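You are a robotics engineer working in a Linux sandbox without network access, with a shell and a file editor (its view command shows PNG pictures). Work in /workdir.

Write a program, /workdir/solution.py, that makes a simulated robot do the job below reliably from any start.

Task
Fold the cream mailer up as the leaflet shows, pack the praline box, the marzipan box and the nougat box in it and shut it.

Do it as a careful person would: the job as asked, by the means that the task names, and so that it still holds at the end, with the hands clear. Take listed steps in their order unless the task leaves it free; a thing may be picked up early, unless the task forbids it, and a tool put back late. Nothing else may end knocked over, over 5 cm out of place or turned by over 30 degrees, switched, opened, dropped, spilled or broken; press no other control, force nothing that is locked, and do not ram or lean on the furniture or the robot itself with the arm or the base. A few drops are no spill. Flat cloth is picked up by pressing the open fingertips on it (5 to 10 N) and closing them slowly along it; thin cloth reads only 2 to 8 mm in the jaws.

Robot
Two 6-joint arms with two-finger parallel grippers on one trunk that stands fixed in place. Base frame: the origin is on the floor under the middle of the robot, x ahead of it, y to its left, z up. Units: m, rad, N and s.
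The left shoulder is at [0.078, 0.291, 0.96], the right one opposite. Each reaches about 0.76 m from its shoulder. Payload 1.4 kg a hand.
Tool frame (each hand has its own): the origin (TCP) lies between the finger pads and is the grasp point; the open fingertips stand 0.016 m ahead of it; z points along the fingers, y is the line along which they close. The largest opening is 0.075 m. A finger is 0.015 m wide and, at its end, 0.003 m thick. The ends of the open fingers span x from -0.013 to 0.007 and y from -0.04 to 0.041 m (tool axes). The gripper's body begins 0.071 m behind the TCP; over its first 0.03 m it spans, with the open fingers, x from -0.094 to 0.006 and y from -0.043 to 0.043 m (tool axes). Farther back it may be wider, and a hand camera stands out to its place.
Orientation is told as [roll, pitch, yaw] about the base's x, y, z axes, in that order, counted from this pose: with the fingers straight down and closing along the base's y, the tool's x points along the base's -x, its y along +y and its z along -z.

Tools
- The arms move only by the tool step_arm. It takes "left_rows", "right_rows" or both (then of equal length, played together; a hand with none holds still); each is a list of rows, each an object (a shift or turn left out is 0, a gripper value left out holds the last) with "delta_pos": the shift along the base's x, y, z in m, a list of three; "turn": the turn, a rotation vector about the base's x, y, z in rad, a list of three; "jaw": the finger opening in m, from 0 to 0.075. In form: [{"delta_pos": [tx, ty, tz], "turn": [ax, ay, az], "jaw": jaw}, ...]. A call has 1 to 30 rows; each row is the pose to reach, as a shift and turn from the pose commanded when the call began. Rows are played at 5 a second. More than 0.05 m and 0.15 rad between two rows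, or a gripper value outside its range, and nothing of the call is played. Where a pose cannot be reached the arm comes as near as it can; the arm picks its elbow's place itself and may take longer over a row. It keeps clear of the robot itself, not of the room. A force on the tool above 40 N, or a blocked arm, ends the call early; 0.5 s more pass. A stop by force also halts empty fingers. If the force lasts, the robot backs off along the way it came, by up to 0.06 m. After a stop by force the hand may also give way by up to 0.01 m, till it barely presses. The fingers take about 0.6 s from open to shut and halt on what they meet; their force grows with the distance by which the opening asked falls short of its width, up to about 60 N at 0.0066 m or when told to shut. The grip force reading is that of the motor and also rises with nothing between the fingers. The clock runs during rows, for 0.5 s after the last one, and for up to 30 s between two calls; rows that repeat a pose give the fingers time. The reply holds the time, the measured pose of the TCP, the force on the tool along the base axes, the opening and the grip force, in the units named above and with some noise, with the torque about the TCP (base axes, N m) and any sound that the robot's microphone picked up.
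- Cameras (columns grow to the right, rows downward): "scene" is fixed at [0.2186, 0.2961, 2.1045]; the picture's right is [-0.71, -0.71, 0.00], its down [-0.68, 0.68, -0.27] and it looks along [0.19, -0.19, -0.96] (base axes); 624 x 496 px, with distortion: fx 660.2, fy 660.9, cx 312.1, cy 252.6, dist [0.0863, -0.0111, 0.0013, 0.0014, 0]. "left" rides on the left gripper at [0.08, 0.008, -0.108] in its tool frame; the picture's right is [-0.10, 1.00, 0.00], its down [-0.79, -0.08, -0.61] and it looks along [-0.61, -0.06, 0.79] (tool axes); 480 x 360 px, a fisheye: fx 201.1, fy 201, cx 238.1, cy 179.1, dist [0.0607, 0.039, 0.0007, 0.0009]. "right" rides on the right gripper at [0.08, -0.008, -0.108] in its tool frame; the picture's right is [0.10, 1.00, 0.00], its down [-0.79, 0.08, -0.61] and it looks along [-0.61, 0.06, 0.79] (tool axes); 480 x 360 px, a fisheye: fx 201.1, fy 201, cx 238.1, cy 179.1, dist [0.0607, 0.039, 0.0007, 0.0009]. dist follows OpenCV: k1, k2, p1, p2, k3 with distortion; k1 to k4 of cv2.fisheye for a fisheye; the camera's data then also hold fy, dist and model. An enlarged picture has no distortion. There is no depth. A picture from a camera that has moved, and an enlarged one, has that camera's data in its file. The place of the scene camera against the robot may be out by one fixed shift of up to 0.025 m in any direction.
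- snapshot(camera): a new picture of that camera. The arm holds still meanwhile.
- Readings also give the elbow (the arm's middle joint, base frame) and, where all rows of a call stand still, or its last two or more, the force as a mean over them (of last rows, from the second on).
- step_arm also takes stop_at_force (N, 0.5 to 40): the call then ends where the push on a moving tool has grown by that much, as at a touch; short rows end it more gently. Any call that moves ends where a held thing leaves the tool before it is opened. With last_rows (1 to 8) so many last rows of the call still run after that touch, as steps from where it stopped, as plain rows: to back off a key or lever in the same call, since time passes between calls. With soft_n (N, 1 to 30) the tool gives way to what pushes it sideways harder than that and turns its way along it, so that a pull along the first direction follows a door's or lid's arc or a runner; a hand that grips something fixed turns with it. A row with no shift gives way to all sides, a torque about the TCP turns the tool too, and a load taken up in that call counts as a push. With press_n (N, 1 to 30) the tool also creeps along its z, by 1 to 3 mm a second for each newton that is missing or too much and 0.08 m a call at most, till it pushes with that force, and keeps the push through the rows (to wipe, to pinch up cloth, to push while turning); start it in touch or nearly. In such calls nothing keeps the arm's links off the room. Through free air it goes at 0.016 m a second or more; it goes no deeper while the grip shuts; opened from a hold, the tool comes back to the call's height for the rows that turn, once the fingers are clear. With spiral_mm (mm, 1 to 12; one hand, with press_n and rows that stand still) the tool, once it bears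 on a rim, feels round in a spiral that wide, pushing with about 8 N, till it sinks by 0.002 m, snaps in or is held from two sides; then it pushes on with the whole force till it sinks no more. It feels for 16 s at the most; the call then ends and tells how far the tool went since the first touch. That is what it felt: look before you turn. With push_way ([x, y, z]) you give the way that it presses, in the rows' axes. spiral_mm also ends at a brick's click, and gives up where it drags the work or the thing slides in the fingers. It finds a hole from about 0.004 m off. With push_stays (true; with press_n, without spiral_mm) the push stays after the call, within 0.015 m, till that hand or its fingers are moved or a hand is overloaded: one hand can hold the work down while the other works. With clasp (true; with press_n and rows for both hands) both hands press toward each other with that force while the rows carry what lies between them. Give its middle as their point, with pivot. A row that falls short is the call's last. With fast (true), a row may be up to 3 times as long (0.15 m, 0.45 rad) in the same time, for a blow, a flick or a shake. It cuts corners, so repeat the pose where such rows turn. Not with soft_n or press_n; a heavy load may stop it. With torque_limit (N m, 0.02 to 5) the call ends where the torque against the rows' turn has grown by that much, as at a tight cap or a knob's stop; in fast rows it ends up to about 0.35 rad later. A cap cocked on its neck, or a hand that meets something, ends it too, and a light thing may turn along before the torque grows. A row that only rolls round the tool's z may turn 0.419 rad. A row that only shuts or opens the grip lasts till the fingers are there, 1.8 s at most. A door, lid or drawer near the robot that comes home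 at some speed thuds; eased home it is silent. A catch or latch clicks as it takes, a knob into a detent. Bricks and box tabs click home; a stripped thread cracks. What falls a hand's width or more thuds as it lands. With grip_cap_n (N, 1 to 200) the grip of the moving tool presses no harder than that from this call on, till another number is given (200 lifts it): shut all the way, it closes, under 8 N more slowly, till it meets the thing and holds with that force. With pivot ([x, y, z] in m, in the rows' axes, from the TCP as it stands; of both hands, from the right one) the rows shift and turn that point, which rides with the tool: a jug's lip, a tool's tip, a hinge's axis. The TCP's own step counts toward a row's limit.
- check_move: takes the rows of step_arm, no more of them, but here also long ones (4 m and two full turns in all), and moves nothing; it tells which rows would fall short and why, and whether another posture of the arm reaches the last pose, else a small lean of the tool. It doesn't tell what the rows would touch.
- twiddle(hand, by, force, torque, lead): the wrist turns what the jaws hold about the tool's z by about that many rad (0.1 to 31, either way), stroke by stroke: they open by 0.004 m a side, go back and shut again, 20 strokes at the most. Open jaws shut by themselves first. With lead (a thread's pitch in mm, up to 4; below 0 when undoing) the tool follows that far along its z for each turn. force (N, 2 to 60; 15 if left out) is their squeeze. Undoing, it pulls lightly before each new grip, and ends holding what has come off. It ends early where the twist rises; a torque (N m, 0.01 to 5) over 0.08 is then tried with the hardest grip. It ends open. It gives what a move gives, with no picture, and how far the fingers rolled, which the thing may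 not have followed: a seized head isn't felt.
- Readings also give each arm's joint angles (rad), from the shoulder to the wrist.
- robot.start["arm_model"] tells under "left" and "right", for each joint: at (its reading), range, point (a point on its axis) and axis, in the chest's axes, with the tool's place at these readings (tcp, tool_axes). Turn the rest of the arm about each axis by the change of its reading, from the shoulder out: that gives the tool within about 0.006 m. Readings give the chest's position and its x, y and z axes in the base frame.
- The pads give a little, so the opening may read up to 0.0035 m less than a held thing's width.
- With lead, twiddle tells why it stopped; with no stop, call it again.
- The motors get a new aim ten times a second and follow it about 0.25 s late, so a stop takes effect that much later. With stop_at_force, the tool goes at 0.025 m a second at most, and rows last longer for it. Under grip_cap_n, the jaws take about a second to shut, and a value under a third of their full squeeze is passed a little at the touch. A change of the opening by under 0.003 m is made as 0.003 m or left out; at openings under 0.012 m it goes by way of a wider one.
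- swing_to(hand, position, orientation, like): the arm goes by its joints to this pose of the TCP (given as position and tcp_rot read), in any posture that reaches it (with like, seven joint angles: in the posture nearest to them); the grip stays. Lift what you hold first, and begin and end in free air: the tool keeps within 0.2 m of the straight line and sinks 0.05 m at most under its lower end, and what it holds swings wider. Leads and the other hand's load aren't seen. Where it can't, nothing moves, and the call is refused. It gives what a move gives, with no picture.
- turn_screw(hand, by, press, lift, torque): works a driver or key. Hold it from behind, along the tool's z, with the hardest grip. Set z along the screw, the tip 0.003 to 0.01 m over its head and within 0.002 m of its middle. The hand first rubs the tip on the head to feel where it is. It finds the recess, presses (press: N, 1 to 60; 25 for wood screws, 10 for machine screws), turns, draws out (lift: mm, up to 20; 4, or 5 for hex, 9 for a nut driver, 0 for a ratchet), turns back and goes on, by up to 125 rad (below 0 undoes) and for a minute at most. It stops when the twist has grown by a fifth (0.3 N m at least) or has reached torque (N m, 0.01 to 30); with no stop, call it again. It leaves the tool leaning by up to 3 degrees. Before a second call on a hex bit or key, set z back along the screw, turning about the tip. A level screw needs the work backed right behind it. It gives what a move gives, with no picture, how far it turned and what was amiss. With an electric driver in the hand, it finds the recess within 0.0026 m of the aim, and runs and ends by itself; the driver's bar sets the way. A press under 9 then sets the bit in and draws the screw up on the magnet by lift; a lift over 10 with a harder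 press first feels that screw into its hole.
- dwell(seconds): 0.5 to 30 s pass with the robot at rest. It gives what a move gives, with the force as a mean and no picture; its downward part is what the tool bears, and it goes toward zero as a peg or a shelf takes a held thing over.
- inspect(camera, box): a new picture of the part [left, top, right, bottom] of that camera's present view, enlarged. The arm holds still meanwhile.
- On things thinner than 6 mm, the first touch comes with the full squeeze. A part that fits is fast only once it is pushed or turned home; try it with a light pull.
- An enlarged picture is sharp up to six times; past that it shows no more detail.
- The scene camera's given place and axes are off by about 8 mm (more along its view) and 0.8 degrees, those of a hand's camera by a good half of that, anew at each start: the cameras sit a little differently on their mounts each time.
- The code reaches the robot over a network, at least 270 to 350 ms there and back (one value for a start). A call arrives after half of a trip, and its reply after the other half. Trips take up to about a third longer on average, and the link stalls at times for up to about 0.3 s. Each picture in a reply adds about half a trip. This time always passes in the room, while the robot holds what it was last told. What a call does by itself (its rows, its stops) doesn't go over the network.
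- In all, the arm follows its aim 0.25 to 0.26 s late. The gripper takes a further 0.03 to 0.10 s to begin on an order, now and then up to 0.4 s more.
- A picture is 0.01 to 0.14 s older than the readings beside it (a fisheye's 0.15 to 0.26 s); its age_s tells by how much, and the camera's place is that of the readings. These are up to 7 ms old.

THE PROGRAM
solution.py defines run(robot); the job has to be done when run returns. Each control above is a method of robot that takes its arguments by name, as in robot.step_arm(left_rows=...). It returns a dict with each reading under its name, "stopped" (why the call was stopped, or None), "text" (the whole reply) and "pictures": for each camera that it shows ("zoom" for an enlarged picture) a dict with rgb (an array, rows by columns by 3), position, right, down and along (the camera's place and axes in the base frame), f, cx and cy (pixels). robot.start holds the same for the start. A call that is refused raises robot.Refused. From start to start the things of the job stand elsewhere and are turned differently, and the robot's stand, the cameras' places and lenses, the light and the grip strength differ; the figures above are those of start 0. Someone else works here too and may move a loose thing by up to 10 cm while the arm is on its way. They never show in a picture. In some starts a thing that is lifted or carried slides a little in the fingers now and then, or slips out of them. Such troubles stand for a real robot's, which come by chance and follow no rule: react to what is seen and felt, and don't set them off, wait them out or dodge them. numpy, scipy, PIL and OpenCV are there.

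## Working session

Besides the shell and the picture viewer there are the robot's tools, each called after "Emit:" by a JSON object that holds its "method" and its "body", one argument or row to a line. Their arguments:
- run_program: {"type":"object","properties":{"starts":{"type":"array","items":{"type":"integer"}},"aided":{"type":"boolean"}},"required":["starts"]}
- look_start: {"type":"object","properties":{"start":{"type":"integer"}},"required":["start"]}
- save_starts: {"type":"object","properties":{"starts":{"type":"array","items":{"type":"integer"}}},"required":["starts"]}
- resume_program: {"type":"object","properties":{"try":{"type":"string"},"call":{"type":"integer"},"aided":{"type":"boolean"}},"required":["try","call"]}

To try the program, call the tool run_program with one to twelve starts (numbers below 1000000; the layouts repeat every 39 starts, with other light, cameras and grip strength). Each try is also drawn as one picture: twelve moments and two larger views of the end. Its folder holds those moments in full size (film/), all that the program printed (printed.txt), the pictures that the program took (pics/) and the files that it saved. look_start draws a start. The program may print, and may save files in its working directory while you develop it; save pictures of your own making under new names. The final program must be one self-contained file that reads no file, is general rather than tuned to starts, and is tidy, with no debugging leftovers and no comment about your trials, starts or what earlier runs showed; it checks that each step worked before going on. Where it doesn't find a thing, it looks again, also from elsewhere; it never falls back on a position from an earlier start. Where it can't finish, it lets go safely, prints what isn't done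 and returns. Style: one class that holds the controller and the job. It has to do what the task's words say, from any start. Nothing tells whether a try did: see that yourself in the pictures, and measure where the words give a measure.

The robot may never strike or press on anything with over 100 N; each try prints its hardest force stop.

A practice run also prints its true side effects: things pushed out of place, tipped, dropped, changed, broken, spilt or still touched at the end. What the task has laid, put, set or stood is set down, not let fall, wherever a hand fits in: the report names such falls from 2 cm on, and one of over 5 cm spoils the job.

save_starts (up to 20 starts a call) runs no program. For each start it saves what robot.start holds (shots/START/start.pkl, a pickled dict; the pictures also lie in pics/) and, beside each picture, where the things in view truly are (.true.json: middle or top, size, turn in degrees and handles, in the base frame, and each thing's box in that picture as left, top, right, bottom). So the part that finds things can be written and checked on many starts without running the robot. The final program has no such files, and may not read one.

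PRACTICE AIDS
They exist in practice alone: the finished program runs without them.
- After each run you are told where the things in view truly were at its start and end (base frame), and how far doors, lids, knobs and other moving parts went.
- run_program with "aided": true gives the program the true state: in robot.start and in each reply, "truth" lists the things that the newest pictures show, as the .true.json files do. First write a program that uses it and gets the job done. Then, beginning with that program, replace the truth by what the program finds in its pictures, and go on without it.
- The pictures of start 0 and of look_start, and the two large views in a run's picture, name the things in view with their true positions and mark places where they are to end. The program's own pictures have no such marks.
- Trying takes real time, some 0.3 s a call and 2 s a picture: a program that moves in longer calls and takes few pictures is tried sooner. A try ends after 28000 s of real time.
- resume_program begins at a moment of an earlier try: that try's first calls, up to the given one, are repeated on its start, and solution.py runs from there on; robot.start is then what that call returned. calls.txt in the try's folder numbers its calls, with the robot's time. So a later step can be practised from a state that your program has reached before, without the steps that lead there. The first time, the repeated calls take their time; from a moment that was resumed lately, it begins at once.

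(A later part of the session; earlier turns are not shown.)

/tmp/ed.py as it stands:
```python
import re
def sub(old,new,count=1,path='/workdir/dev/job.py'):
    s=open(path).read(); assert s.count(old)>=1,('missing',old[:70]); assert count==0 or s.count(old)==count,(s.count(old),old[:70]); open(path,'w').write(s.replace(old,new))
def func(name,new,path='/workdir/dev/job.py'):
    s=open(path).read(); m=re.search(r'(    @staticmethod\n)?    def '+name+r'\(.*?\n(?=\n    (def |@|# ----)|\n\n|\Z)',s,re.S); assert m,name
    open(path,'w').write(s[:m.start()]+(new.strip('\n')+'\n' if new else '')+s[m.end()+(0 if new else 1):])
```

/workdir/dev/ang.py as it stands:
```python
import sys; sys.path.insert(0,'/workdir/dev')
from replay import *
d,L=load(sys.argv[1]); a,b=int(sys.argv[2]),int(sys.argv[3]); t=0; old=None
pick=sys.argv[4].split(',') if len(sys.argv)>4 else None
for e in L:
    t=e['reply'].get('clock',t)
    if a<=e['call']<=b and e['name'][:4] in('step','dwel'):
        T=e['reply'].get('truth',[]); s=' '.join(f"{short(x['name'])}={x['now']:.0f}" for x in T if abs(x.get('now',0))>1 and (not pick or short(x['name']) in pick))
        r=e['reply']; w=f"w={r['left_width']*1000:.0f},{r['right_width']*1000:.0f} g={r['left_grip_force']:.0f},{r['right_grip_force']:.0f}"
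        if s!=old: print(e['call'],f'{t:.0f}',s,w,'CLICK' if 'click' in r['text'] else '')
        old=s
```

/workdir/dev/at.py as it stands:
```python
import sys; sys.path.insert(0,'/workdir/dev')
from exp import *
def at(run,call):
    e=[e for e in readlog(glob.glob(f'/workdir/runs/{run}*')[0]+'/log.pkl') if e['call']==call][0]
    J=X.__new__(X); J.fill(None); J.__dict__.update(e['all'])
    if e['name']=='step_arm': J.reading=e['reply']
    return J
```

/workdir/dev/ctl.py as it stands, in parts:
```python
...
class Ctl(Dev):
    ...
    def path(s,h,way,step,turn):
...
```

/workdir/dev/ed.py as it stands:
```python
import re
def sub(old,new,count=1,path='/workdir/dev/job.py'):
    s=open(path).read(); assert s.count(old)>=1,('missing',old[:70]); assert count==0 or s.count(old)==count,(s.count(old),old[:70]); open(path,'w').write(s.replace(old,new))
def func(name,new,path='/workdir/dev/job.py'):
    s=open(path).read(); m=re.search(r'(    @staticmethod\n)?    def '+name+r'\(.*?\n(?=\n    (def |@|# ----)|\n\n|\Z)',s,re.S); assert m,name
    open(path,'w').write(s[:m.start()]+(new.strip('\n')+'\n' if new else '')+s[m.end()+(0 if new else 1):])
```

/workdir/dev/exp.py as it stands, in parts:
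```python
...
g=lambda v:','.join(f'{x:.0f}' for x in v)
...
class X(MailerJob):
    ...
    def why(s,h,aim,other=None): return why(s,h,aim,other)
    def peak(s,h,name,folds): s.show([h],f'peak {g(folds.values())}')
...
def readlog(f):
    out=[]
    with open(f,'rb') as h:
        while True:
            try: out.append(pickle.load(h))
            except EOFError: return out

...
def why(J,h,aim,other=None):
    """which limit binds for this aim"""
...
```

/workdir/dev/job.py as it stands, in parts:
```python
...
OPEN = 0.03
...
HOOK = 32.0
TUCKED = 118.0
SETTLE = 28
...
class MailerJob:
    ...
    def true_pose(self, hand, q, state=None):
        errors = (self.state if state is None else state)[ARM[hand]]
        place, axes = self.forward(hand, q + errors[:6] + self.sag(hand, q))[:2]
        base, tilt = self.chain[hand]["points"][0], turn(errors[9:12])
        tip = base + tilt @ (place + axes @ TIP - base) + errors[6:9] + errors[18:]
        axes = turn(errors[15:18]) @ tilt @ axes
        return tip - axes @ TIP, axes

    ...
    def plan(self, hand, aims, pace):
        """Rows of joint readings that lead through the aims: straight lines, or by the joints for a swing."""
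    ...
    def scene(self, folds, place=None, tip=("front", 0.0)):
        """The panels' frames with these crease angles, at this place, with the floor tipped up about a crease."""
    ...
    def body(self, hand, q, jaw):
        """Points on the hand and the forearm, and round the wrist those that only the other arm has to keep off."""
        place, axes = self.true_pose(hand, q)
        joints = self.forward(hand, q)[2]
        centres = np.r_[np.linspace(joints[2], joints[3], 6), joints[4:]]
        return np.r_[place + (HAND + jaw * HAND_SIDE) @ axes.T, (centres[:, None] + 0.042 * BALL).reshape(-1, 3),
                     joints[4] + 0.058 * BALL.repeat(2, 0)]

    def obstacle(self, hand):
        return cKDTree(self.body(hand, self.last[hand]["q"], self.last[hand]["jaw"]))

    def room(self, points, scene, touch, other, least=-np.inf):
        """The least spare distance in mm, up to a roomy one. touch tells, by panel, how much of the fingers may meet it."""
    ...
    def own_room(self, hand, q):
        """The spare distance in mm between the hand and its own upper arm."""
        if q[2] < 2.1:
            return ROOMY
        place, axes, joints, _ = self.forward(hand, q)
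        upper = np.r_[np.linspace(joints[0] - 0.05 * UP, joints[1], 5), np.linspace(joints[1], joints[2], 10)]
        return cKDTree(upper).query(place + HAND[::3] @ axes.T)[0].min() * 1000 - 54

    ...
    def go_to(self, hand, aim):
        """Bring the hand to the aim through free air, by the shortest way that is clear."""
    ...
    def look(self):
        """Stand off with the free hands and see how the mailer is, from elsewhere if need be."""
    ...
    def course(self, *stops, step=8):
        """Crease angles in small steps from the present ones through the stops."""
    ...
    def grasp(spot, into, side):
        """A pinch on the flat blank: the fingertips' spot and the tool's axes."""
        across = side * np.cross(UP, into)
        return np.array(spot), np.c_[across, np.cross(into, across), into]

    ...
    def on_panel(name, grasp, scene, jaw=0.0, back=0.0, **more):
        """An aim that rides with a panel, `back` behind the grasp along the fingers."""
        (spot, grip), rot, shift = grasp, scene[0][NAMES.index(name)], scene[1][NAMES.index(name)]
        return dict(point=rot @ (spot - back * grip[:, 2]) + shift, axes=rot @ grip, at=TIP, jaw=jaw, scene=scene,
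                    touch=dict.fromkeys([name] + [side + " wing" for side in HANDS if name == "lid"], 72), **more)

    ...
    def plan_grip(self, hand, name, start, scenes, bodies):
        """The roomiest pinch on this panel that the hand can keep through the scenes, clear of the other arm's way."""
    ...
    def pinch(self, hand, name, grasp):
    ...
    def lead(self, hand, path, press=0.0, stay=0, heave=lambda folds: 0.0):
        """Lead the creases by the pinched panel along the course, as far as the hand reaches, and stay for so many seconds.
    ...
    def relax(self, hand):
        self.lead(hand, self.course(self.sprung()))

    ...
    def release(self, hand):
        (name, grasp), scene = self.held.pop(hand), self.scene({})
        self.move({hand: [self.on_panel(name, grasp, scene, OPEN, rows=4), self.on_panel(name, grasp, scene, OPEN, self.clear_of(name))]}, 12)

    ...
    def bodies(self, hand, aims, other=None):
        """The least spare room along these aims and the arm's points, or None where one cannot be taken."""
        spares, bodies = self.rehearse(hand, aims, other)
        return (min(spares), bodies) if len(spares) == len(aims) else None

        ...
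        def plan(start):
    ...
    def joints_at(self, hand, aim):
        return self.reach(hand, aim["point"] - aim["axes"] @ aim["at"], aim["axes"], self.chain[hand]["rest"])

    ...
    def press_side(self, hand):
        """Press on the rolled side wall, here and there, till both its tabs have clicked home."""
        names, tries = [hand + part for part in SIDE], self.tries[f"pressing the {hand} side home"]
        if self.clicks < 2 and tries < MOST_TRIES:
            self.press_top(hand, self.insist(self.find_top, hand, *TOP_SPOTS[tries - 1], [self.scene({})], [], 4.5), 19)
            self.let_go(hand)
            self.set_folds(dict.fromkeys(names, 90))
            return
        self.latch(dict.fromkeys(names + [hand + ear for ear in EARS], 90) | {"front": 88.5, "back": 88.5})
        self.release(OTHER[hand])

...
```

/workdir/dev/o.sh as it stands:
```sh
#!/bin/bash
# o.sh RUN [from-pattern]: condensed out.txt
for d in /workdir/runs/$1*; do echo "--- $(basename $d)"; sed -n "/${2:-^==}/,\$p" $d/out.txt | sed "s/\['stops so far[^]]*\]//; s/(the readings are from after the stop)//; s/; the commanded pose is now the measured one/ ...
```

Emit:
{"method": "resume_program", "body": {
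  "try": "064_start28",
  "call": 412,
  "aided": true
}}

```text
start 28: the program ran to its end; ended at 1245 s after 6 calls; force stops 0; side effects: none; picture: runs/066_start28/film.png
truly, at the start (base frame, m): cream mailer middle [0.397, 0.241, 0.721], turned -155.0 degrees; praline box middle [0.45, -0.134, 0.739], turned -177.0 degrees; cream mailer inside top [0.399, 0.237, 0.723], turned -155.0 degrees; marzipan box middle [0.372, -0.138, 0.738], turned -177.0 degrees; nougat box middle [0.294, -0.142, 0.738], turned -177.0 degrees; cream mailer right back ear middle [0.334, 0.119, 0.721], turned to 0.0 degrees (shut 90.0, open 0.0); cream mailer right outer wall middle [0.288, 0.19, 0.721], turned to -0.0 degrees (shut 90.0, open 0.0); cream mailer back wall middle [0.433, 0.163, 0.721], turned to -0.0 degrees (shut 90.0, open 0.0); cream mailer right wall top middle [0.257, 0.175, 0.721], turned to 0.0 degrees (shut 90.0, open 0.0); treats board middle [0.372, -0.138, 0.725], turned -177.0 degrees; cream mailer right inner wall middle [0.226, 0.161, 0.721], turned to 0.0 degrees (shut 90.0, open 0.0); cream mailer right front ear middle [0.263, 0.271, 0.721], turned to -0.0 degrees (shut 90.0, open 0.0); cream mailer right lid wing middle [0.378, 0.045, 0.721], turned to 0.0 degrees (shut 90.0, open 0.0); cream mailer front wall middle [0.361, 0.318, 0.721], turned to 0.0 degrees (shut 90.0, open 0.0); cream mailer lid middle [0.469, 0.087, 0.721], turned to -0.0 degrees (shut 90.0, open 0.0); cream mailer left back ear middle [0.531, 0.21, 0.721], turned to 0.0 degrees (shut 90.0, open 0.0)
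truly, at the end (base frame, m): cream mailer middle [0.4, 0.109, 0.721], turned -84.0 degrees; praline box middle [0.403, 0.161, 0.732], turned 97.0 degrees; cream mailer inside top [0.404, 0.109, 0.723], turned -84.0 degrees; marzipan box middle [0.408, 0.065, 0.731], turned 95.0 degrees; nougat box middle [0.403, 0.112, 0.731], turned 96.0 degrees; cream mailer tuck flap middle [0.465, 0.116, 0.891], turned to 91.6 degrees (shut 90.0, open 0.0); cream mailer left lid wing middle [0.444, 0.19, 0.842], turned to 92.6 degrees (shut 90.0, open 0.0); cream mailer lid middle [0.473, 0.116, 0.833], turned to -22.1 degrees (shut 90.0, open 0.0); cream mailer right lid wing middle [0.459, 0.038, 0.842], turned to 91.1 degrees (shut 90.0, open 0.0); cream mailer left wall top middle [0.392, 0.194, 0.785], turned to 81.1 degrees (shut 90.0, open 0.0); cream mailer left inner wall middle [0.392, 0.19, 0.755], turned to 98.2 degrees (shut 90.0, open 0.0); cream mailer back wall middle [0.454, 0.114, 0.753], turned to 90.6 degrees (shut 90.0, open 0.0); cream mailer left outer wall middle [0.392, 0.197, 0.753], turned to 89.6 degrees (shut 90.0, open 0.0); cream mailer right wall top middle [0.409, 0.024, 0.785], turned to 82.2 degrees (shut 90.0, open 0.0); cream mailer front wall middle [0.346, 0.104, 0.753], turned to 89.5 degrees (shut 90.0, open 0.0); cream mailer right inner wall middle [0.409, 0.028, 0.754], turned to 97.1 degrees (shut 90.0, open 0.0)
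truly, parts that move: cream mailer right back ear turns from 90 (shut) to 0 (open) degrees: 0 at the start, 0 to 0 on the way, 0 at the end; cream mailer right outer wall turns from 90 (shut) to 0 (open) degrees: -0 at the start, -0 to 89.6 on the way, 89.6 at the end; cream mailer back wall turns from 90 (shut) to 0 (open) degrees: -0 at the start, -0 to 90.6 on the way, 90.6 at the end; cream mailer right wall top turns from 90 (shut) to 0 (open) degrees: 0 at the start, 0 to 82.2 on the way, 82.2 at the end; cream mailer right inner wall turns from 90 (shut) to 0 (open) degrees: 0 at the start, 0 to 97.1 on the way, 97.1 at the end; cream mailer right front ear turns from 90 (shut) to 0 (open) degrees: -0 at the start, -0 to -0 on the way, -0 at the end; cream mailer right lid wing turns from 90 (shut) to 0 (open) degrees: 0 at the start, 0 to 91.1 on the way, 91.1 at the end; cream mailer front wall turns from 90 (shut) to 0 (open) degrees: 0 at the start, 0 to 89.5 on the way, 89.5 at the end
```

```bash
cd /workdir; cat > dev/s.sh <<'E'
#!/bin/bash
# s.sh RUN [from]: out.txt without the latched panels
/workdir/dev/o.sh "$1" "${2:-.}" 400 | sed 's/[RL][BF]E=[0-9?]* *//g; s/[RL][OI]W=[0-9?]* *//g; s/[RL]WT=[0-9?]* *//g; s/[FB]W=[0-9?]* *//g' | cut -c1-${3:-170}
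E
chmod +x dev/s.sh; dev/s.sh 066
```

```text
--- 066_start28
#416 lr fit73 400,109,-84 e10,3,-0 RLW91-1 L-22+4 TF92-1 LLW93-0
 tight way left 362.0
Traceback (most recent call last):
 File "solution.py", line 11, in run
 name,call=spec[0].split(); J=X(robot,(name,int(call))); J.tries=Counter(); exec('\n'.join(spec[1:]))
 ~~~~^^^^^^^^^^^^^^^^^^^^^
 File "<string>", line 2, in <module>
 File "/workdir/dev/job.py", line 1383, in pinch
 self.go_to(hand, self.on_panel(name, grasp, self.scene({}), OPEN, self.clear_of(name)))
 ~~~~~~~~~~^^^^^^^^^^^^^^^^^^^^^^^^^^^^^^^^^^^^^^^^^^^^^^^^^^^^^^^^^^^^^^^^^^^^^^^^^^^^^
 File "/workdir/dev/job.py", line 1068, in go_to
 self.travel({hand: best[1]})
 ~~~~~~~~~~~^^^^^^^^^^^^^^^^^
 File "/workdir/dev/job.py", line 430, in travel
 self.move(ways)
 ~~~~~~~~~^^^^^^
 File "/workdir/dev/job.py", line 425, in move
 orders = self.play(orders, cap)
 File "/workdir/dev/job.py", line 499, in play
 raise Setback(stop or f"the {halted[0]} hand fell short")
job.Setback: the left hand fell short
```

```bash
cd /workdir; cat > /tmp/t2.py <<'E'
import sys; sys.path.insert(0,'/workdir/dev')
from at import *
J=at('066_start28',416); print(g(J.last['left']['q']*100))
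gr=J.plan_grip('left','tuck',J.scene({}),[J.scene({'tuck':t}) for t in (90,55)],[]); print(gr[0]*1000,gr[1][:,2]*100)
a=J.on_panel('tuck',gr,J.scene({}),OPEN,0.045); print(g(J.joints_at('left',a)*100),J.why('left',a), a['point']*1000, a['axes'][:,2]*100)
def travel(ways):
    rows=J.plan('left',ways['left'],30)
    for r in rows[::3]:
        q=r['q']; print(g(q*100),g(J.true_pose('left',q)[0]*1000),round(J.own_room('left',q)),round(J.room(J.body('left',q,0.03),J.scene({}),{},J.obstacle('right'))))
J.travel=travel; J.go_to('left',a)
E
python3 /tmp/t2.py; grep -h "tight" /tmp/out/*.txt | awk '{print $3,$4}' | sort | uniq -c | sort -k3 -n | tail -30 | tr '\n' ';'; echo; grep -L "LEFT: None" /tmp/out/*.txt; python3 -c "
import sys; sys.path.insert(0,'/workdir/dev')
from exp import *
print(readlog('/workdir/runs/066_start28/log.pkl')[-2]['reply']['text'][-400:])"
```

```text
-24,23,167,123,86,-22
[  2.8 261.4   0. ] [-25.9 -96.6   0. ]
97,52,206,-5,275,-76 joint4=14 tuck@-9,0,-85=34 front@-23,0,-60=37 [417.8  94.9 908.1] [ 89.7  34.3 -27.8]
  tight way left 357.0
-24,23,167,123,86,-22 369,279,988 12 12
-27,24,170,122,116,-12 357,323,958 12 12
-29,25,172,121,146,-2 340,371,940 12 12
-18,28,175,115,166,-2 346,374,926 12 12
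-1,30,177,106,181,-6 366,351,914 12 12
16,33,180,97,196,-11 384,321,907 12 12
33,36,183,89,211,-15 398,285,904 12 12
50,39,185,80,227,-19 406,243,904 12 12
67,42,188,71,242,-24 405,197,908 12 -4
84,45,190,62,257,-28 394,148,914 12 -18
101,48,193,53,272,-32 371,99,923 12 -13
104,50,202,18,279,-58 377,79,921 12 0
97,52,206,-5,275,-76 403,89,913 12 2

/tmp/out/2.txt
/tmp/out/22.txt
/tmp/out/31.txt
0.204, -0.063]
right_ft_force: [2.0, 0.1, -0.1]
right_wrist_torque: [0.01, 0.04, 0.01]
right_width: 0.0749
right_grip_force: 0.0
right_joint angles: [0.424, 0.141, 0.0, 1.805, 0.691, 1.086, 0.543]
right_elbow: [0.1121, -0.2759, 1.2209]
left joints allow a turn about the tool's z of: [0.0, -2.793]
chest position: [0.0002, 0.0001, 0.96]
chest axes: [[1.0, 0.0, 0.0], [0.0, 1.0, 0.0], [0.0, 0.0, 1.0]]
```

```bash
cd /workdir; cat > /tmp/t2.py <<'E'
import sys; sys.path.insert(0,'/workdir/dev')
from at import *
J=at('066_start28',416)
for side in (1,-1):
    gr=J.grasp((-0.023,0.2685,0),(0.8,-0.6,0),side)
    print(side,[J.bodies('left',[J.on_panel('tuck',gr,J.scene({'tuck':t}),0.003)]) is not None for t in (92,70,52)], J.why('left',J.on_panel('tuck',gr,J.scene({}),0.03)))
    J.travel=lambda w: print('ok',len(w['left']))
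    try: J.go_to('left',J.on_panel('tuck',gr,J.scene({}),OPEN,0.045))
    except Setback as e: print(e)
E
python3 /tmp/t2.py; cut -c1-120 /tmp/out/31.txt | tail -5; cut -c1-120 /tmp/out/2.txt; grep -a "^flaps" runs/064*/out.txt
```

```text
1 [False, True, True] left wing@-31,12,-23=-4 joint3=14 tuck@-23,0,-60=32
ok 2
-1 [True, True, True] joint3=5 left wing@6,-15,-32=12 tuck@-96,0,-85=34
ok 2
== 7 rolling the right side up sim 397 cpu 34 at 370,150,-90
swing back 91,16,39 91,16,39
roll (-15, -15, 20)
== 8 pressing the right side home sim 464 cpu 36 at 370,150,-90
== 9 holding the front wall for the left side sim 474 cpu 36 at 370,150,-90
== 1 raising the wing sim 16 cpu 0 at 453,248,-25
wing [ 17.  -32.4  93.1] [ 22.9 -52.5  82. ] hold [-50. 181.   4.] 0.0
== 2 raising the back wall sim 184 cpu 21 at 337,248,-106
back 162.0 [113.1 184.8   0. ] [-1.  -0.3  0. ] [-30. -42.   4.]
crease [420. 280. -92.] 75.0 [-65. -82.   4.] [-19.9 -49.6  84.5]
== 3 raising the front wall sim 310 cpu 27 at 420,280,-92
front [0.3 1.  0. ] 76 112 hold [64. -8.  4.] [ 53.3 -32.3  78.2]
== 4 holding the front wall for the right side sim 364 cpu 28 at 420,280,-92
Setback in holding the front wall for the right side: the hands find no place where they can work on the mailer.
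LEFT: holding the front wall for the right side sim 368 cpu 180
runs/064_start0/out.txt:flaps lid -18 [ 68. 161.   0.] [-1.  -0.2  0. ]
runs/064_start0/out.txt:flaps lid -18 [ 68. 161.   0.] [-1.  -0.1  0. ]
runs/064_start0/out.txt:flaps lid -18 [ 68. 161.   0.] [-1.  -0.2  0. ]
runs/064_start0/out.txt:flaps tuck -22.255720550103078 [-22.5 259.9   0. ] [ 0.1 -1.   0. ]
runs/064_start28/out.txt:flaps lid -8 [ 68. 161.   0.] [-1.  -0.2  0. ]
runs/064_start28/out.txt:flaps tuck -17.710553738866466 [-43.8 260.2   0. ] [ 0.1 -1.   0. ]
```

```bash
cd /workdir; cat > dev/resume.txt <<'E'
064_start28 412
job.SETTLE=0.5
J.look(); gr=J.grasp((-0.023,0.2685,0),(0.8,-0.6,0),-1); J.pinch('left','tuck',gr); J.lead('left',J.course({'tuck':52}),3,2); J.peak('left','',{}); J.relax('left'); J.release('left'); job.MOST_TRIES=1
E
```

```text
(no output)
```

Emit:
{"method": "resume_program", "body": {
  "try": "064_start28",
  "call": 412,
  "aided": true
}}

```text
start 28: the program ran to its end; ended at 1346 s after 52 calls; force stops 0; side effects: none; picture: runs/067_start28/film.png
truly, at the start (base frame, m): cream mailer middle [0.397, 0.241, 0.721], turned -155.0 degrees; praline box middle [0.45, -0.134, 0.739], turned -177.0 degrees; cream mailer inside top [0.399, 0.237, 0.723], turned -155.0 degrees; marzipan box middle [0.372, -0.138, 0.738], turned -177.0 degrees; nougat box middle [0.294, -0.142, 0.738], turned -177.0 degrees; cream mailer right back ear middle [0.334, 0.119, 0.721], turned to 0.0 degrees (shut 90.0, open 0.0); cream mailer right outer wall middle [0.288, 0.19, 0.721], turned to -0.0 degrees (shut 90.0, open 0.0); cream mailer back wall middle [0.433, 0.163, 0.721], turned to -0.0 degrees (shut 90.0, open 0.0); cream mailer right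 wall top middle [0.257, 0.175, 0.721], turned to 0.0 degrees (shut 90.0, open 0.0); treats board middle [0.372, -0.138, 0.725], turned -177.0 degrees; cream mailer right inner wall middle [0.226, 0.161, 0.721], turned to 0.0 degrees (shut 90.0, open 0.0); cream mailer right front ear middle [0.263, 0.271, 0.721], turned to -0.0 degrees (shut 90.0, open 0.0); cream mailer right lid wing middle [0.378, 0.045, 0.721], turned to 0.0 degrees (shut 90.0, open 0.0); cream mailer front wall middle [0.361, 0.318, 0.721], turned to 0.0 degrees (shut 90.0, open 0.0); cream mailer lid middle [0.469, 0.087, 0.721], turned to -0.0 degrees (shut 90.0, open 0.0); cream mailer left back ear middle [0.531, 0.21, 0.721], turned to 0.0 degrees (shut 90.0, open 0.0)
truly, at the end (base frame, m): cream mailer middle [0.395, 0.111, 0.721], turned -83.0 degrees; praline box middle [0.397, 0.164, 0.732], turned 98.0 degrees; marzipan box middle [0.403, 0.067, 0.731], turned 96.0 degrees; nougat box middle [0.398, 0.115, 0.731], turned 97.0 degrees; cream mailer left wall top middle [0.385, 0.196, 0.785], turned to 81.1 degrees (shut 90.0, open 0.0); cream mailer left lid wing middle [0.382, 0.186, 0.779], turned to 92.5 degrees (shut 90.0, open 0.0); cream mailer right wall top middle [0.405, 0.027, 0.785], turned to 82.2 degrees (shut 90.0, open 0.0); cream mailer right lid wing middle [0.4, 0.035, 0.779], turned to 91.0 degrees (shut 90.0, open 0.0); cream mailer left outer wall middle [0.385, 0.199, 0.753], turned to 89.6 degrees (shut 90.0, open 0.0); cream mailer right outer wall middle [0.406, 0.023, 0.753], turned to 89.6 degrees (shut 90.0, open 0.0); cream mailer lid middle [0.398, 0.112, 0.801], turned to 70.2 degrees (shut 90.0, open 0.0); cream mailer right inner wall middle [0.405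, 0.03, 0.754], turned to 97.1 degrees (shut 90.0, open 0.0); cream mailer tuck flap middle [0.347, 0.106, 0.79], turned to 103.4 degrees (shut 90.0, open 0.0); treats board middle [0.372, -0.138, 0.725], turned -177.0 degrees; cream mailer front wall middle [0.341, 0.105, 0.753], turned to 89.3 degrees (shut 90.0, open 0.0); cream mailer back wall middle [0.448, 0.118, 0.753], turned to 91.1 degrees (shut 90.0, open 0.0)
truly, parts that move: cream mailer right back ear turns from 90 (shut) to 0 (open) degrees: 0 at the start, 0 to 0 on the way, 0 at the end; cream mailer right outer wall turns from 90 (shut) to 0 (open) degrees: -0 at the start, -0 to 89.6 on the way, 89.6 at the end; cream mailer back wall turns from 90 (shut) to 0 (open) degrees: -0 at the start, -0 to 91.2 on the way, 91.1 at the end; cream mailer right wall top turns from 90 (shut) to 0 (open) degrees: 0 at the start, 0 to 82.2 on the way, 82.2 at the end; cream mailer right inner wall turns from 90 (shut) to 0 (open) degrees: 0 at the start, 0 to 97.1 on the way, 97.1 at the end; cream mailer right front ear turns from 90 (shut) to 0 (open) degrees: -0 at the start, -0 to 89.5 on the way, 89.5 at the end; cream mailer right lid wing turns from 90 (shut) to 0 (open) degrees: 0 at the start, 0 to 91.1 on the way, 91 at the end; cream mailer front wall turns from 90 (shut) to 0 (open) degrees: 0 at the start, 0 to 89.5 on the way, 89.3 at the end
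```

```bash
cd /workdir; dev/s.sh 067
```

```text
--- 067_start28
#416 lr fit73 400,109,-84 e10,3,-0 RLW91-1 L-22+4 TF92-1 LLW93-0
#419 l fit61 400,109,-84 e8,0,-0 RLW91-0 L-22+3 TF92-8 LLW93-3
#422 peak 1255s l=-20,69,204 e=3,3,1 r=1 F=-1.5,-1.6,1.9 w=2 | 400,105,-85 RLW=91 L=-23 TF=55 LLW=93
#428 lr fit69 400,109,-84 e9,3,-0 RLW91-1 L-22+4 TF73-5 LLW93-0
== #428 1267s shutting the lid
shut left (-42, 90, -20) (50, 178) 34,-0,94 0,-100,0
#431 l fit79 400,109,-84 e8,3,-1 RLW91-0 L-22+4 TF73-5 LLW93-1
#439 peak 4,90 1291s l=-43,21,168 e=-1,3,-1 r=1 F=0.4,-1.5,-0.2 w=46 | 400,109,-84 RLW=91 L=-8 TF=107 LLW=93
#440 r fit70 400,109,-84 e9,2,0 RLW91-1 L-8+4 TF107-8 LLW93-0
#444 peak 36,104 1298s l=-41,-23,130 e=2,2,2 r=1 F=0.7,-1.5,-2.6 w=41 | 399,109,-84 RLW=91 L=28 TF=118 LLW=92
#445 r fit70 399,109,-84 e10,3,0 RLW91+2 L28+4 TF118-12 LLW92-0
#448 peak 66,118 1306s l=-41,-38,78 e=2,0,1 r=1 F=-1.9,-0.7,-1.6 w=37 | 396,109,-83 RLW=91 L=60 TF=131 LLW=92
#449 r fit66 396,109,-83 e10,3,0 RLW91+5 L60+4 TF131-20 LLW92-0
#456 peak 1323s r=49,2,98 e=-1,1,7 r=1 F=0.5,-0.5,1.1 w=0 | 397,110,-83 RLW=91 L=61 TF=131 LLW=92
#457 peak 1327s l=-69,-77,118 e=-5,-8,-9 r=3 F=-3.6,-2.3,5.3 w=50 | 395,111,-83 RLW=91 L=91 TF=92 LLW=92
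#458 peak 1329s r=51,-6,63 e=1,-1,-6 r=1 F=0.3,-0.2,-8.2 w=0 | 395,111,-83 RLW=91 L=91 TF=92 LLW=92
#464 rl fit74 395,111,-83 e10,2,-0 RLW91+6 L70+5 TF103-14 LLW92+1
LEFT shutting the lid 1344.7
```

```bash
cd /workdir
python3 - <<'E'
import sys; sys.path.insert(0,'/workdir/dev')
from ed import *
sub('{"front": 88.5, "back": 88.5}','{"front": 89.5, "back": 90.5}')
sub("TUCKED = 118.0","TUCKED = 115.0")
E
dev/s.sh 064_start0 "== #4[4-9].*tuck" | sed -n 1,22p | cut -c1-150; python3 dev/ang.py 064_start0 455 470 L,TF; python3 dev/log.py 064_start0 455 468 lr q | cut -c1-190
```

```text
--- 064_start0
== #448 1474s folding the tuck
#450 l fit61 409,122,-83 e-5,-2,0 L-29+1 RLW3+1?
#461 lr fit81 389,95,-89 e-5,-1,-0 L-29+1 RLW3+1
#463 l fit71 389,95,-89 e-6,-3,-0 L-29+1
#471 lr fit80 388,95,-90 e-4,-1,1 L-29+1
flaps lid -18 [ 68. 161. 0.] [-1. -0.2 0. ]
#473 r fit67 388,95,-90 e-7,-3,-0 L-29+2 RLW3+1
swing tuck -26,-21,94 0,-21,98 -0,-21,98 -0,-21,98 -0,-21,98 -0,-21,98 -0,-21,98 -0,-41,91
#478 l fit72 391,95,-90 e-7,-2,0 L-20+1 RLW1+3
#486 peak 164 1592s l=27,81,146 e=2,20,16 r=5 F=-0.4,-8.4,1.0 w=0 | 364,98,-85 L=-21 TF=50
swing left wing -91,-16,39 -91,-16,39 -91,-16,39 -76,-35,54 -76,-35,54 -76,-35,54 -73,-53,43 -67,-70,26
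#490 l fit43 363,98,-86 e-2,-3,0 L-23+5 TF20-2
Setback in folding the tuck: the left hand cannot reach [0.4 0.1 0.8] [ 0.1 0.6 2.8 -1.5 1.1 1.2].
#508 rl fit79 366,97,-87 e-6,-1,0 LLW84+1 L-32+3 TF20+1
== #508 1655s folding the tuck
#510 l fit69 366,97,-87 e-6,-3,0 LLW84+0 L-32+1 TF20+0?
#519 lr fit81 383,130,-91 e-5,-0,1 LLW84+1 L-31+2? TF20+1
flaps lid -18 [ 68. 161. 0.] [-1. -0.1 0. ]
#521 r fit64 383,130,-91 e-9,-3,0 LLW84-3 L-31+2 TF20-0
swing tuck -26,-21,94 0,-21,98 -0,-21,98 -0,-21,98 -0,-21,98 -0,-21,98 -0,-21,98 -0,-41,91
#526 l fit85 387,131,-91 e-8,-2,-0 LLW84-1 L-20+1 TF20+1
455 1498  w=2,75 g=60,0 
457 1504 L=-29 w=30,75 g=0,0 
464 1527  w=30,75 g=0,0 
467 1535 L=-29 w=30,75 g=0,0 
455  l=-26,-55,53 e=-0,0,-1 F=1,1,-1 ft=0,2,-0 w=2 q=19,37,249,-14,76,-102 d=2,2,-9,-1,-4,-1 r=151,-49,256 e=1,-0,1 F=1,-0,1 ft=1,-2,-0 w=75 q=44,19,174,66,107,60 d=-3,-11,4,-10,-13,-5  410,
456  l=-7,-76,53 e=-0,3,-1 F=2,-0,-2 ft=2,1,-2 w=2 q=26,37,247,-9,75,-107 d=6,10,-6,17,-14,-21 r=151,-49,256 e=1,-0,1 F=1,-0,1 ft=0,-1,-0 w=75 q=44,19,174,66,107,60 d=-3,-11,5,-10,-13,-5  38
457  l=-62,-55,82 e=0,1,1 F=-2,-1,4 ft=-1,2,1 w=30 q=14,26,243,23,71,-129 d=-3,-14,-8,8,-7,-4 r=127,-5,256 e=1,-0,1 F=1,-0,1 ft=0,-1,-0 w=75 q=44,19,174,66,107,60 d=-3,-11,4,-10,-13,-4  389,
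458  l=-158,-30,255 e=1,-1,-0 F=-2,-1,4 ft=-0,0,2 w=75 q=-18,10,181,110,93,-8 d=-6,-6,-18,13,6,5 r=127,-5,257 e=2,-0,1 F=1,-0,1 ft=2,-2,-0 w=75 q=44,19,174,66,108,60 d=-3,-9,3,-10,-14,-6  38
459  l=-158,-30,256 e=1,-1,-0 F=-2,-1,3 ft=1,0,2 w=75 q=-18,9,181,110,93,-8 d=-6,-5,-18,14,6,5 r=159,-28,257 e=-0,0,1 F=2,-1,1 ft=2,-2,0 w=75 q=38,7,187,67,104,54 d=-5,-10,5,16,-9,-8  389,95
462  l=-63,-57,79 e=-1,-1,-2 F=2,0,-2 ft=-0,-1,-1 w=30 q=12,28,243,23,71,-129 d=7,5,7,-7,-9,-4 r=162,-35,257 e=1,-0,1 F=2,-1,1 ft=1,-2,-1 w=75 q=37,6,188,67,104,54 d=-3,-8,1,16,-8,-9  389,95
464  l=-27,-56,54 e=-0,-1,0 F=3,1,-4 ft=2,-1,-1 w=30 q=26,37,247,-6,74,-109 d=6,10,10,-21,9,18 r=161,-33,257 e=1,-1,1 F=2,-1,1 ft=1,-2,-0 w=75 q=37,6,188,67,104,54 d=-2,-7,1,16,-8,-8  389,95
465  l=-26,-55,52 e=1,-0,-1 F=2,0,-3 ft=-0,0,-2 w=2 q=26,37,247,-9,75,-107 d=3,9,3,-1,5,3 r=161,-33,257 e=1,-1,1 F=1,-1,1 ft=1,-2,0 w=75 q=37,6,188,67,104,54 d=-2,-7,0,16,-8,-8  390,95,-89 R
466  l=-25,-57,54 e=-0,2,0 F=-1,-1,2 ft=1,-1,3 w=2 q=27,36,248,-8,74,-108 d=6,-10,7,7,-1,-16 r=161,-33,257 e=1,-1,1 F=1,-1,1 ft=1,-1,-1 w=75 q=37,6,188,68,104,54 d=-2,-8,2,14,-7,-8  388,95,-
467  l=-63,-55,81 e=-1,1,-0 F=-2,-0,4 ft=-2,-0,1 w=30 q=13,26,243,23,71,-128 d=-2,-12,-11,11,-8,-10 r=160,-29,257 e=1,-1,1 F=1,-1,1 ft=0,-2,0 w=75 q=37,6,188,68,104,54 d=-2,-8,1,14,-7,-8  38
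468  l=-159,-28,256 e=-0,0,0 F=-2,-1,3 ft=-0,-0,1 w=75 q=-19,11,180,111,93,-8 d=-5,-11,-8,6,6,6 r=160,-29,257 e=1,-1,1 F=1,-1,1 ft=1,-1,0 w=75 q=37,6,188,68,104,54 d=-2,-7,0,14,-7,-8  388,95
```

```bash
cd /workdir; ls; ls dev; ls runs | tail -8; wc dev/job.py; grep -L "LEFT: None" /tmp/out/*.txt; ls /tmp/out | wc -l; pgrep -af python | head
```

```text
dev
pics
runs
shots
solution.py
start0
__pycache__
ang.py
at.py
batch.sh
cal.pkl
ctl.py
dry.py
dryall.py
ed.py
exp.py
f.sh
feas.py
job.py
job_ctx10a.py
job_ctx12.py
job_ctx13.py
job_ctx14.py
job_ctx15.py
job_ctx16.py
job_ctx4.py
job_ctx5.py
job_ctx9.py
layouts.pkl
layouts.py
lib.py
log.py
ltest.py
mont.py
o.sh
off.py
plot.py
replay.py
resume.txt
s.sh
sol_full.py
vis.py
vtest.py
063_start7
064_start0
064_start12
064_start28
064_start5
065_start28
066_start28
067_start28
  2348  16827 138783 dev/job.py
/tmp/out/2.txt
/tmp/out/22.txt
39
```

```bash
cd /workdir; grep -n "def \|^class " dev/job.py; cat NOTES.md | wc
```

```text
75:def turn(vector):
79:def linked(axes, points, angles, parents):
91:def turn_of(matrix):
95:def unit(vector):
99:def wrapped(angle):
103:def sind(angle):
107:def cosd(angle):
111:def make_panels():
113:    def whole(half):
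140:def outer_edge(name):
148:def raster(outlines, holes=()):
156:def look_up(table, uv, *index):
162:def covered(mask, uv, *index):
166:def make_hand():
182:def make_edges():
228:def project(view, points):
247:def sample(image, pixels):
253:class Setback(Exception):
257:class MailerJob:
258:    def __init__(self, robot):
280:    def learn_arm(self, hand):
294:    def read_pose(self, hand):
298:    def read_joints(self, hand):
302:    def forward(self, hand, q):
308:    def inverse(self, hand, place, axes, q):
320:    def sag(self, hand, q):
325:    def true_pose(self, hand, q, state=None):
333:    def joints_for(self, hand, place, axes, guess):
343:    def pose(self, hand):
346:    def resync(self, hand):
351:    def anchor(self, hand):
359:    def plan(self, hand, aims, pace):
389:    def reach(self, hand, place, axes, guess):
395:    def leverage(self, hand, row):
400:    def command(self, hand, row):
408:    def force(self, hand):
415:    def move(self, ways, pace=30, trimmed=False, cap=200):
427:    def travel(self, ways):
438:    def correct(self, hand, firm=None):
448:    def steer(self, hand, aims, chunk=3, pace=8, within=2.0, tries=3, trimmed=False, cap=200):
461:    def cut_up(self, orders):
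472:    def play(self, orders, cap):
501:    def harmless(self, stop):
510:    def fold(self, name):
513:    def set_folds(self, folds):
517:    def basis(self):
520:    def world(self, point):
523:    def local(self, point):
527:    def attitude(heading=0.0, lean_u=0.0, lean_v=0.0):
532:    def aim(self, point, axes=None, jaw=None, force=(0, 0, 0), torque=(0, 0, 0), at=(0, 0, 16), **more):
546:    def frames(self, state=None):
553:    def make_view(self, camera, picture):
565:    def unhidden(self, view):
581:    def snap(self, camera):
584:    def camera_pose(self, view, state):
590:    def seat_camera(self, hand, views):
603:        def seated(change):
606:        def pixels(change, points):
627:    def edge_points(self, rots, shifts, eye, pick=slice(None)):
639:    def crossings(rots, shifts, eye, points):
647:    def edges_in_sight(self, view, state, every=1):
664:    def pixel_values(image, pixels, *index):
668:    def match_edges(self, view, state, reach):
691:    def edge_maps(view, spread):
702:    def support(self, views, state, moves=np.zeros((1, 2))):
712:    def search(self, views):
716:        def around(k, step):
739:    def sweep(self, views):
754:    def edge_system(self, view, state, match):
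770:    def camera_twists(self, view, state):
775:    def loosen(self, shift, yaw, folds=np.zeros(len(NAMES))):
779:    def track(self, views, reaches=(4, 3, 2, 2), start=None):
805:    def top_view(self, view, height, pitch):
815:    def tints(self, view):
817:        def split(colour):
828:    def off_blank(self, points):
832:    def find_table_edge(self, views):
844:    def find_leaflet(self, view):
862:    def treat_evidence(self, view, name):
864:        def above(value, limit, width):
878:    def search_treat(self, view, name, height):
900:    def fit_treat(self, views, name, centre, yaw):
923:    def search_blank(self, view, near=None):
952:    def scene(self, folds, place=None, tip=("front", 0.0)):
962:    def body(self, hand, q, jaw):
970:    def obstacle(self, hand):
973:    def room(self, points, scene, touch, other, least=-np.inf):
993:    def slack(self, hand, q):
999:    def own_room(self, hand, q):
1007:    def rehearse(self, hand, aims, other=None, least=0.0):
1029:    def insist(self, plan, *given):
1039:    def go_to(self, hand, aim):
1041:        def detours(axes):
1070:    def get_to(self, hand, aim):
1079:    def vantage(self, hand, target, far, ahead, aside, spin=0):
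1090:    def park(self, hand, first=0):
1101:    def survey(self):
1127:    def lookout(x, y, lean):
1130:    def overview(self):
1143:    def calibrate(self, hand):
1163:    def take_bearings(self, view):
1176:    def apart(first, second):
1180:    def locate(self, views, thorough=False, least=0.3):
1214:    def led(self):
1218:    def free(self):
1221:    def glance(self, hand):
1227:    def look(self):
1238:    def spot_treat(self, view, name):
1251:    def find_treat(self, name):
1264:    def course(self, *stops, step=8):
1274:    def at_rest(self, path):
1284:    def effort(self, name, aim, folds, rests, press):
1298:    def grasp(spot, into, side):
1303:    def pinches(self, name):
1322:    def on_panel(name, grasp, scene, jaw=0.0, back=0.0, **more):
1328:    def find_hold(self, hand, bodies, scenes, spots):
1350:    def press(self, hand, aim, force):
1355:    def landing(aim, force):
1360:    def let_go(self, *hands):
1365:    def plan_grip(self, hand, name, start, scenes, bodies):
1378:    def clear_of(name):
1382:    def pinch(self, hand, name, grasp):
1391:    def gripping(self, hand):
1394:    def check_pinch(self, hand):
1398:    def holding(self, hand, scene, press=0.0, **more):
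1401:    def lead(self, hand, path, press=0.0, stay=0, heave=lambda folds: 0.0):
1414:    def sprung(self):
1418:    def relax(self, hand):
1421:    def tow(self, hand, goal):
1429:    def release(self, hand):
1435:    def leeway(self, places):
1446:    def suppose(self, places, plan):
1459:    def places_near(self, x, y, yaw, inset=0.07):
1466:    def flat_places(self):
1473:    def arrange(self, plan, places, within=np.inf):
1485:    def bring(self, goal):
1499:    def route(self, goal):
1516:    def plan_slide(self, places):
1548:    def slide(self, places, force=8.0):
1564:    def leant(self, hand, point):
1572:    def by_flap(self, name, axes, far, height, jaw=28, force=(0, 0), aside=0.0, **more):
1579:    def lift_by_edge(self, hand, name, axes, push):
1581:        def at(angle, force=(0, 0), gap=0.0, rows=1):
1596:    def push_over(self, name, axes, first, last, aside=0.0):
1601:        def at(angle, gap, pushing):
1615:    def bodies(self, hand, aims, other=None):
1620:    def wing_axes(self, aims_for, leans):
1634:    def plan_wing(self):
1643:    def raise_wing(self):
1663:    def plan_back(self):
1680:    def raise_back(self):
1700:    def plan_crease(self, grasp):
1711:    def crease_front(self):
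1713:        def plan(start):
1722:        def plan_from_here():
1743:    def plan_push(self):
1760:    def push_aims(self, grasp, angle):
1764:    def farthest(self, hand, name, grasp, first):
1768:    def push_front(self):
1793:    def thread(self, hand, station, keys, ways):
1807:        def blocked(i, first, second):
1828:    def touching(self, name, spot, axes, scene, gap=0.0, force=0.0, back=0.0, **more):
1837:    def swayed(self, name, angle):
1844:    def plan_swing(self, hand, name, last):
1851:        def station(angle, axes):
1859:    def push_spot(self, hand, name):
1865:    def swing_aims(self, hand, name, turning, last):
1870:        def at(angle, gap=0.0, share=0.0, back=0.0, sway=last):
1880:    def swing_flap(self, hand, name, last):
1892:    def roll_aims(self, side, along, lean_v, under):
1900:        def axes(lean):
1932:    def plan_roll(self, hand, other=None):
1945:    def roll_side(self, hand):
1970:    def find_top(self, hand, u, v, scenes, bodies, inset=0.0):
1984:    def press_top(self, hand, aim, force):
1991:    def plan_side(self, hand, start):
2006:    def loose_ears(self, side):
2009:    def joints_at(self, hand, aim):
2012:    def take_front(self, side):
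2014:        def plan():
2026:    def rolled(self, side):
2029:    def press_side(self, hand):
2040:    def latch(self, folds):
2051:    def loose_flaps(self, hand):
2055:    def plan_flaps(self, hand):
2060:        def plan(held, lid):
2078:    def fold_flaps(self, hand):
2089:    def box_places(self):
2092:    def corner_aims(self, u, heading, lean_u):
2098:        def at(lid, tuck, gap=0.0, back=0.0, share=0.0, **more):
2116:    def lid_aims(self, spot, axes):
2118:        def at(lid, gap=0.0, force=0.0, **more):
2125:    def plan_shut(self):
2144:    def shut(self):
2172:    def pick_aims(self, name, way):
2182:    def place_aims(self, name, way, lean):
2189:    def plan_pick(self, name):
2199:    def plan_place(self, name, way):
2206:    def pack(self, name):
2222:    def look_inside(self, name):
2240:    def tints_at(self, view, points):
2247:    def carry(self, name, way, lean):
2276:    def check_grip(self, name):
2282:    def height_of(self, name):
2287:    def next_step(self):
2315:    def let_go_of_all(self):
2329:    def work(self):
     87    3132   19233
```

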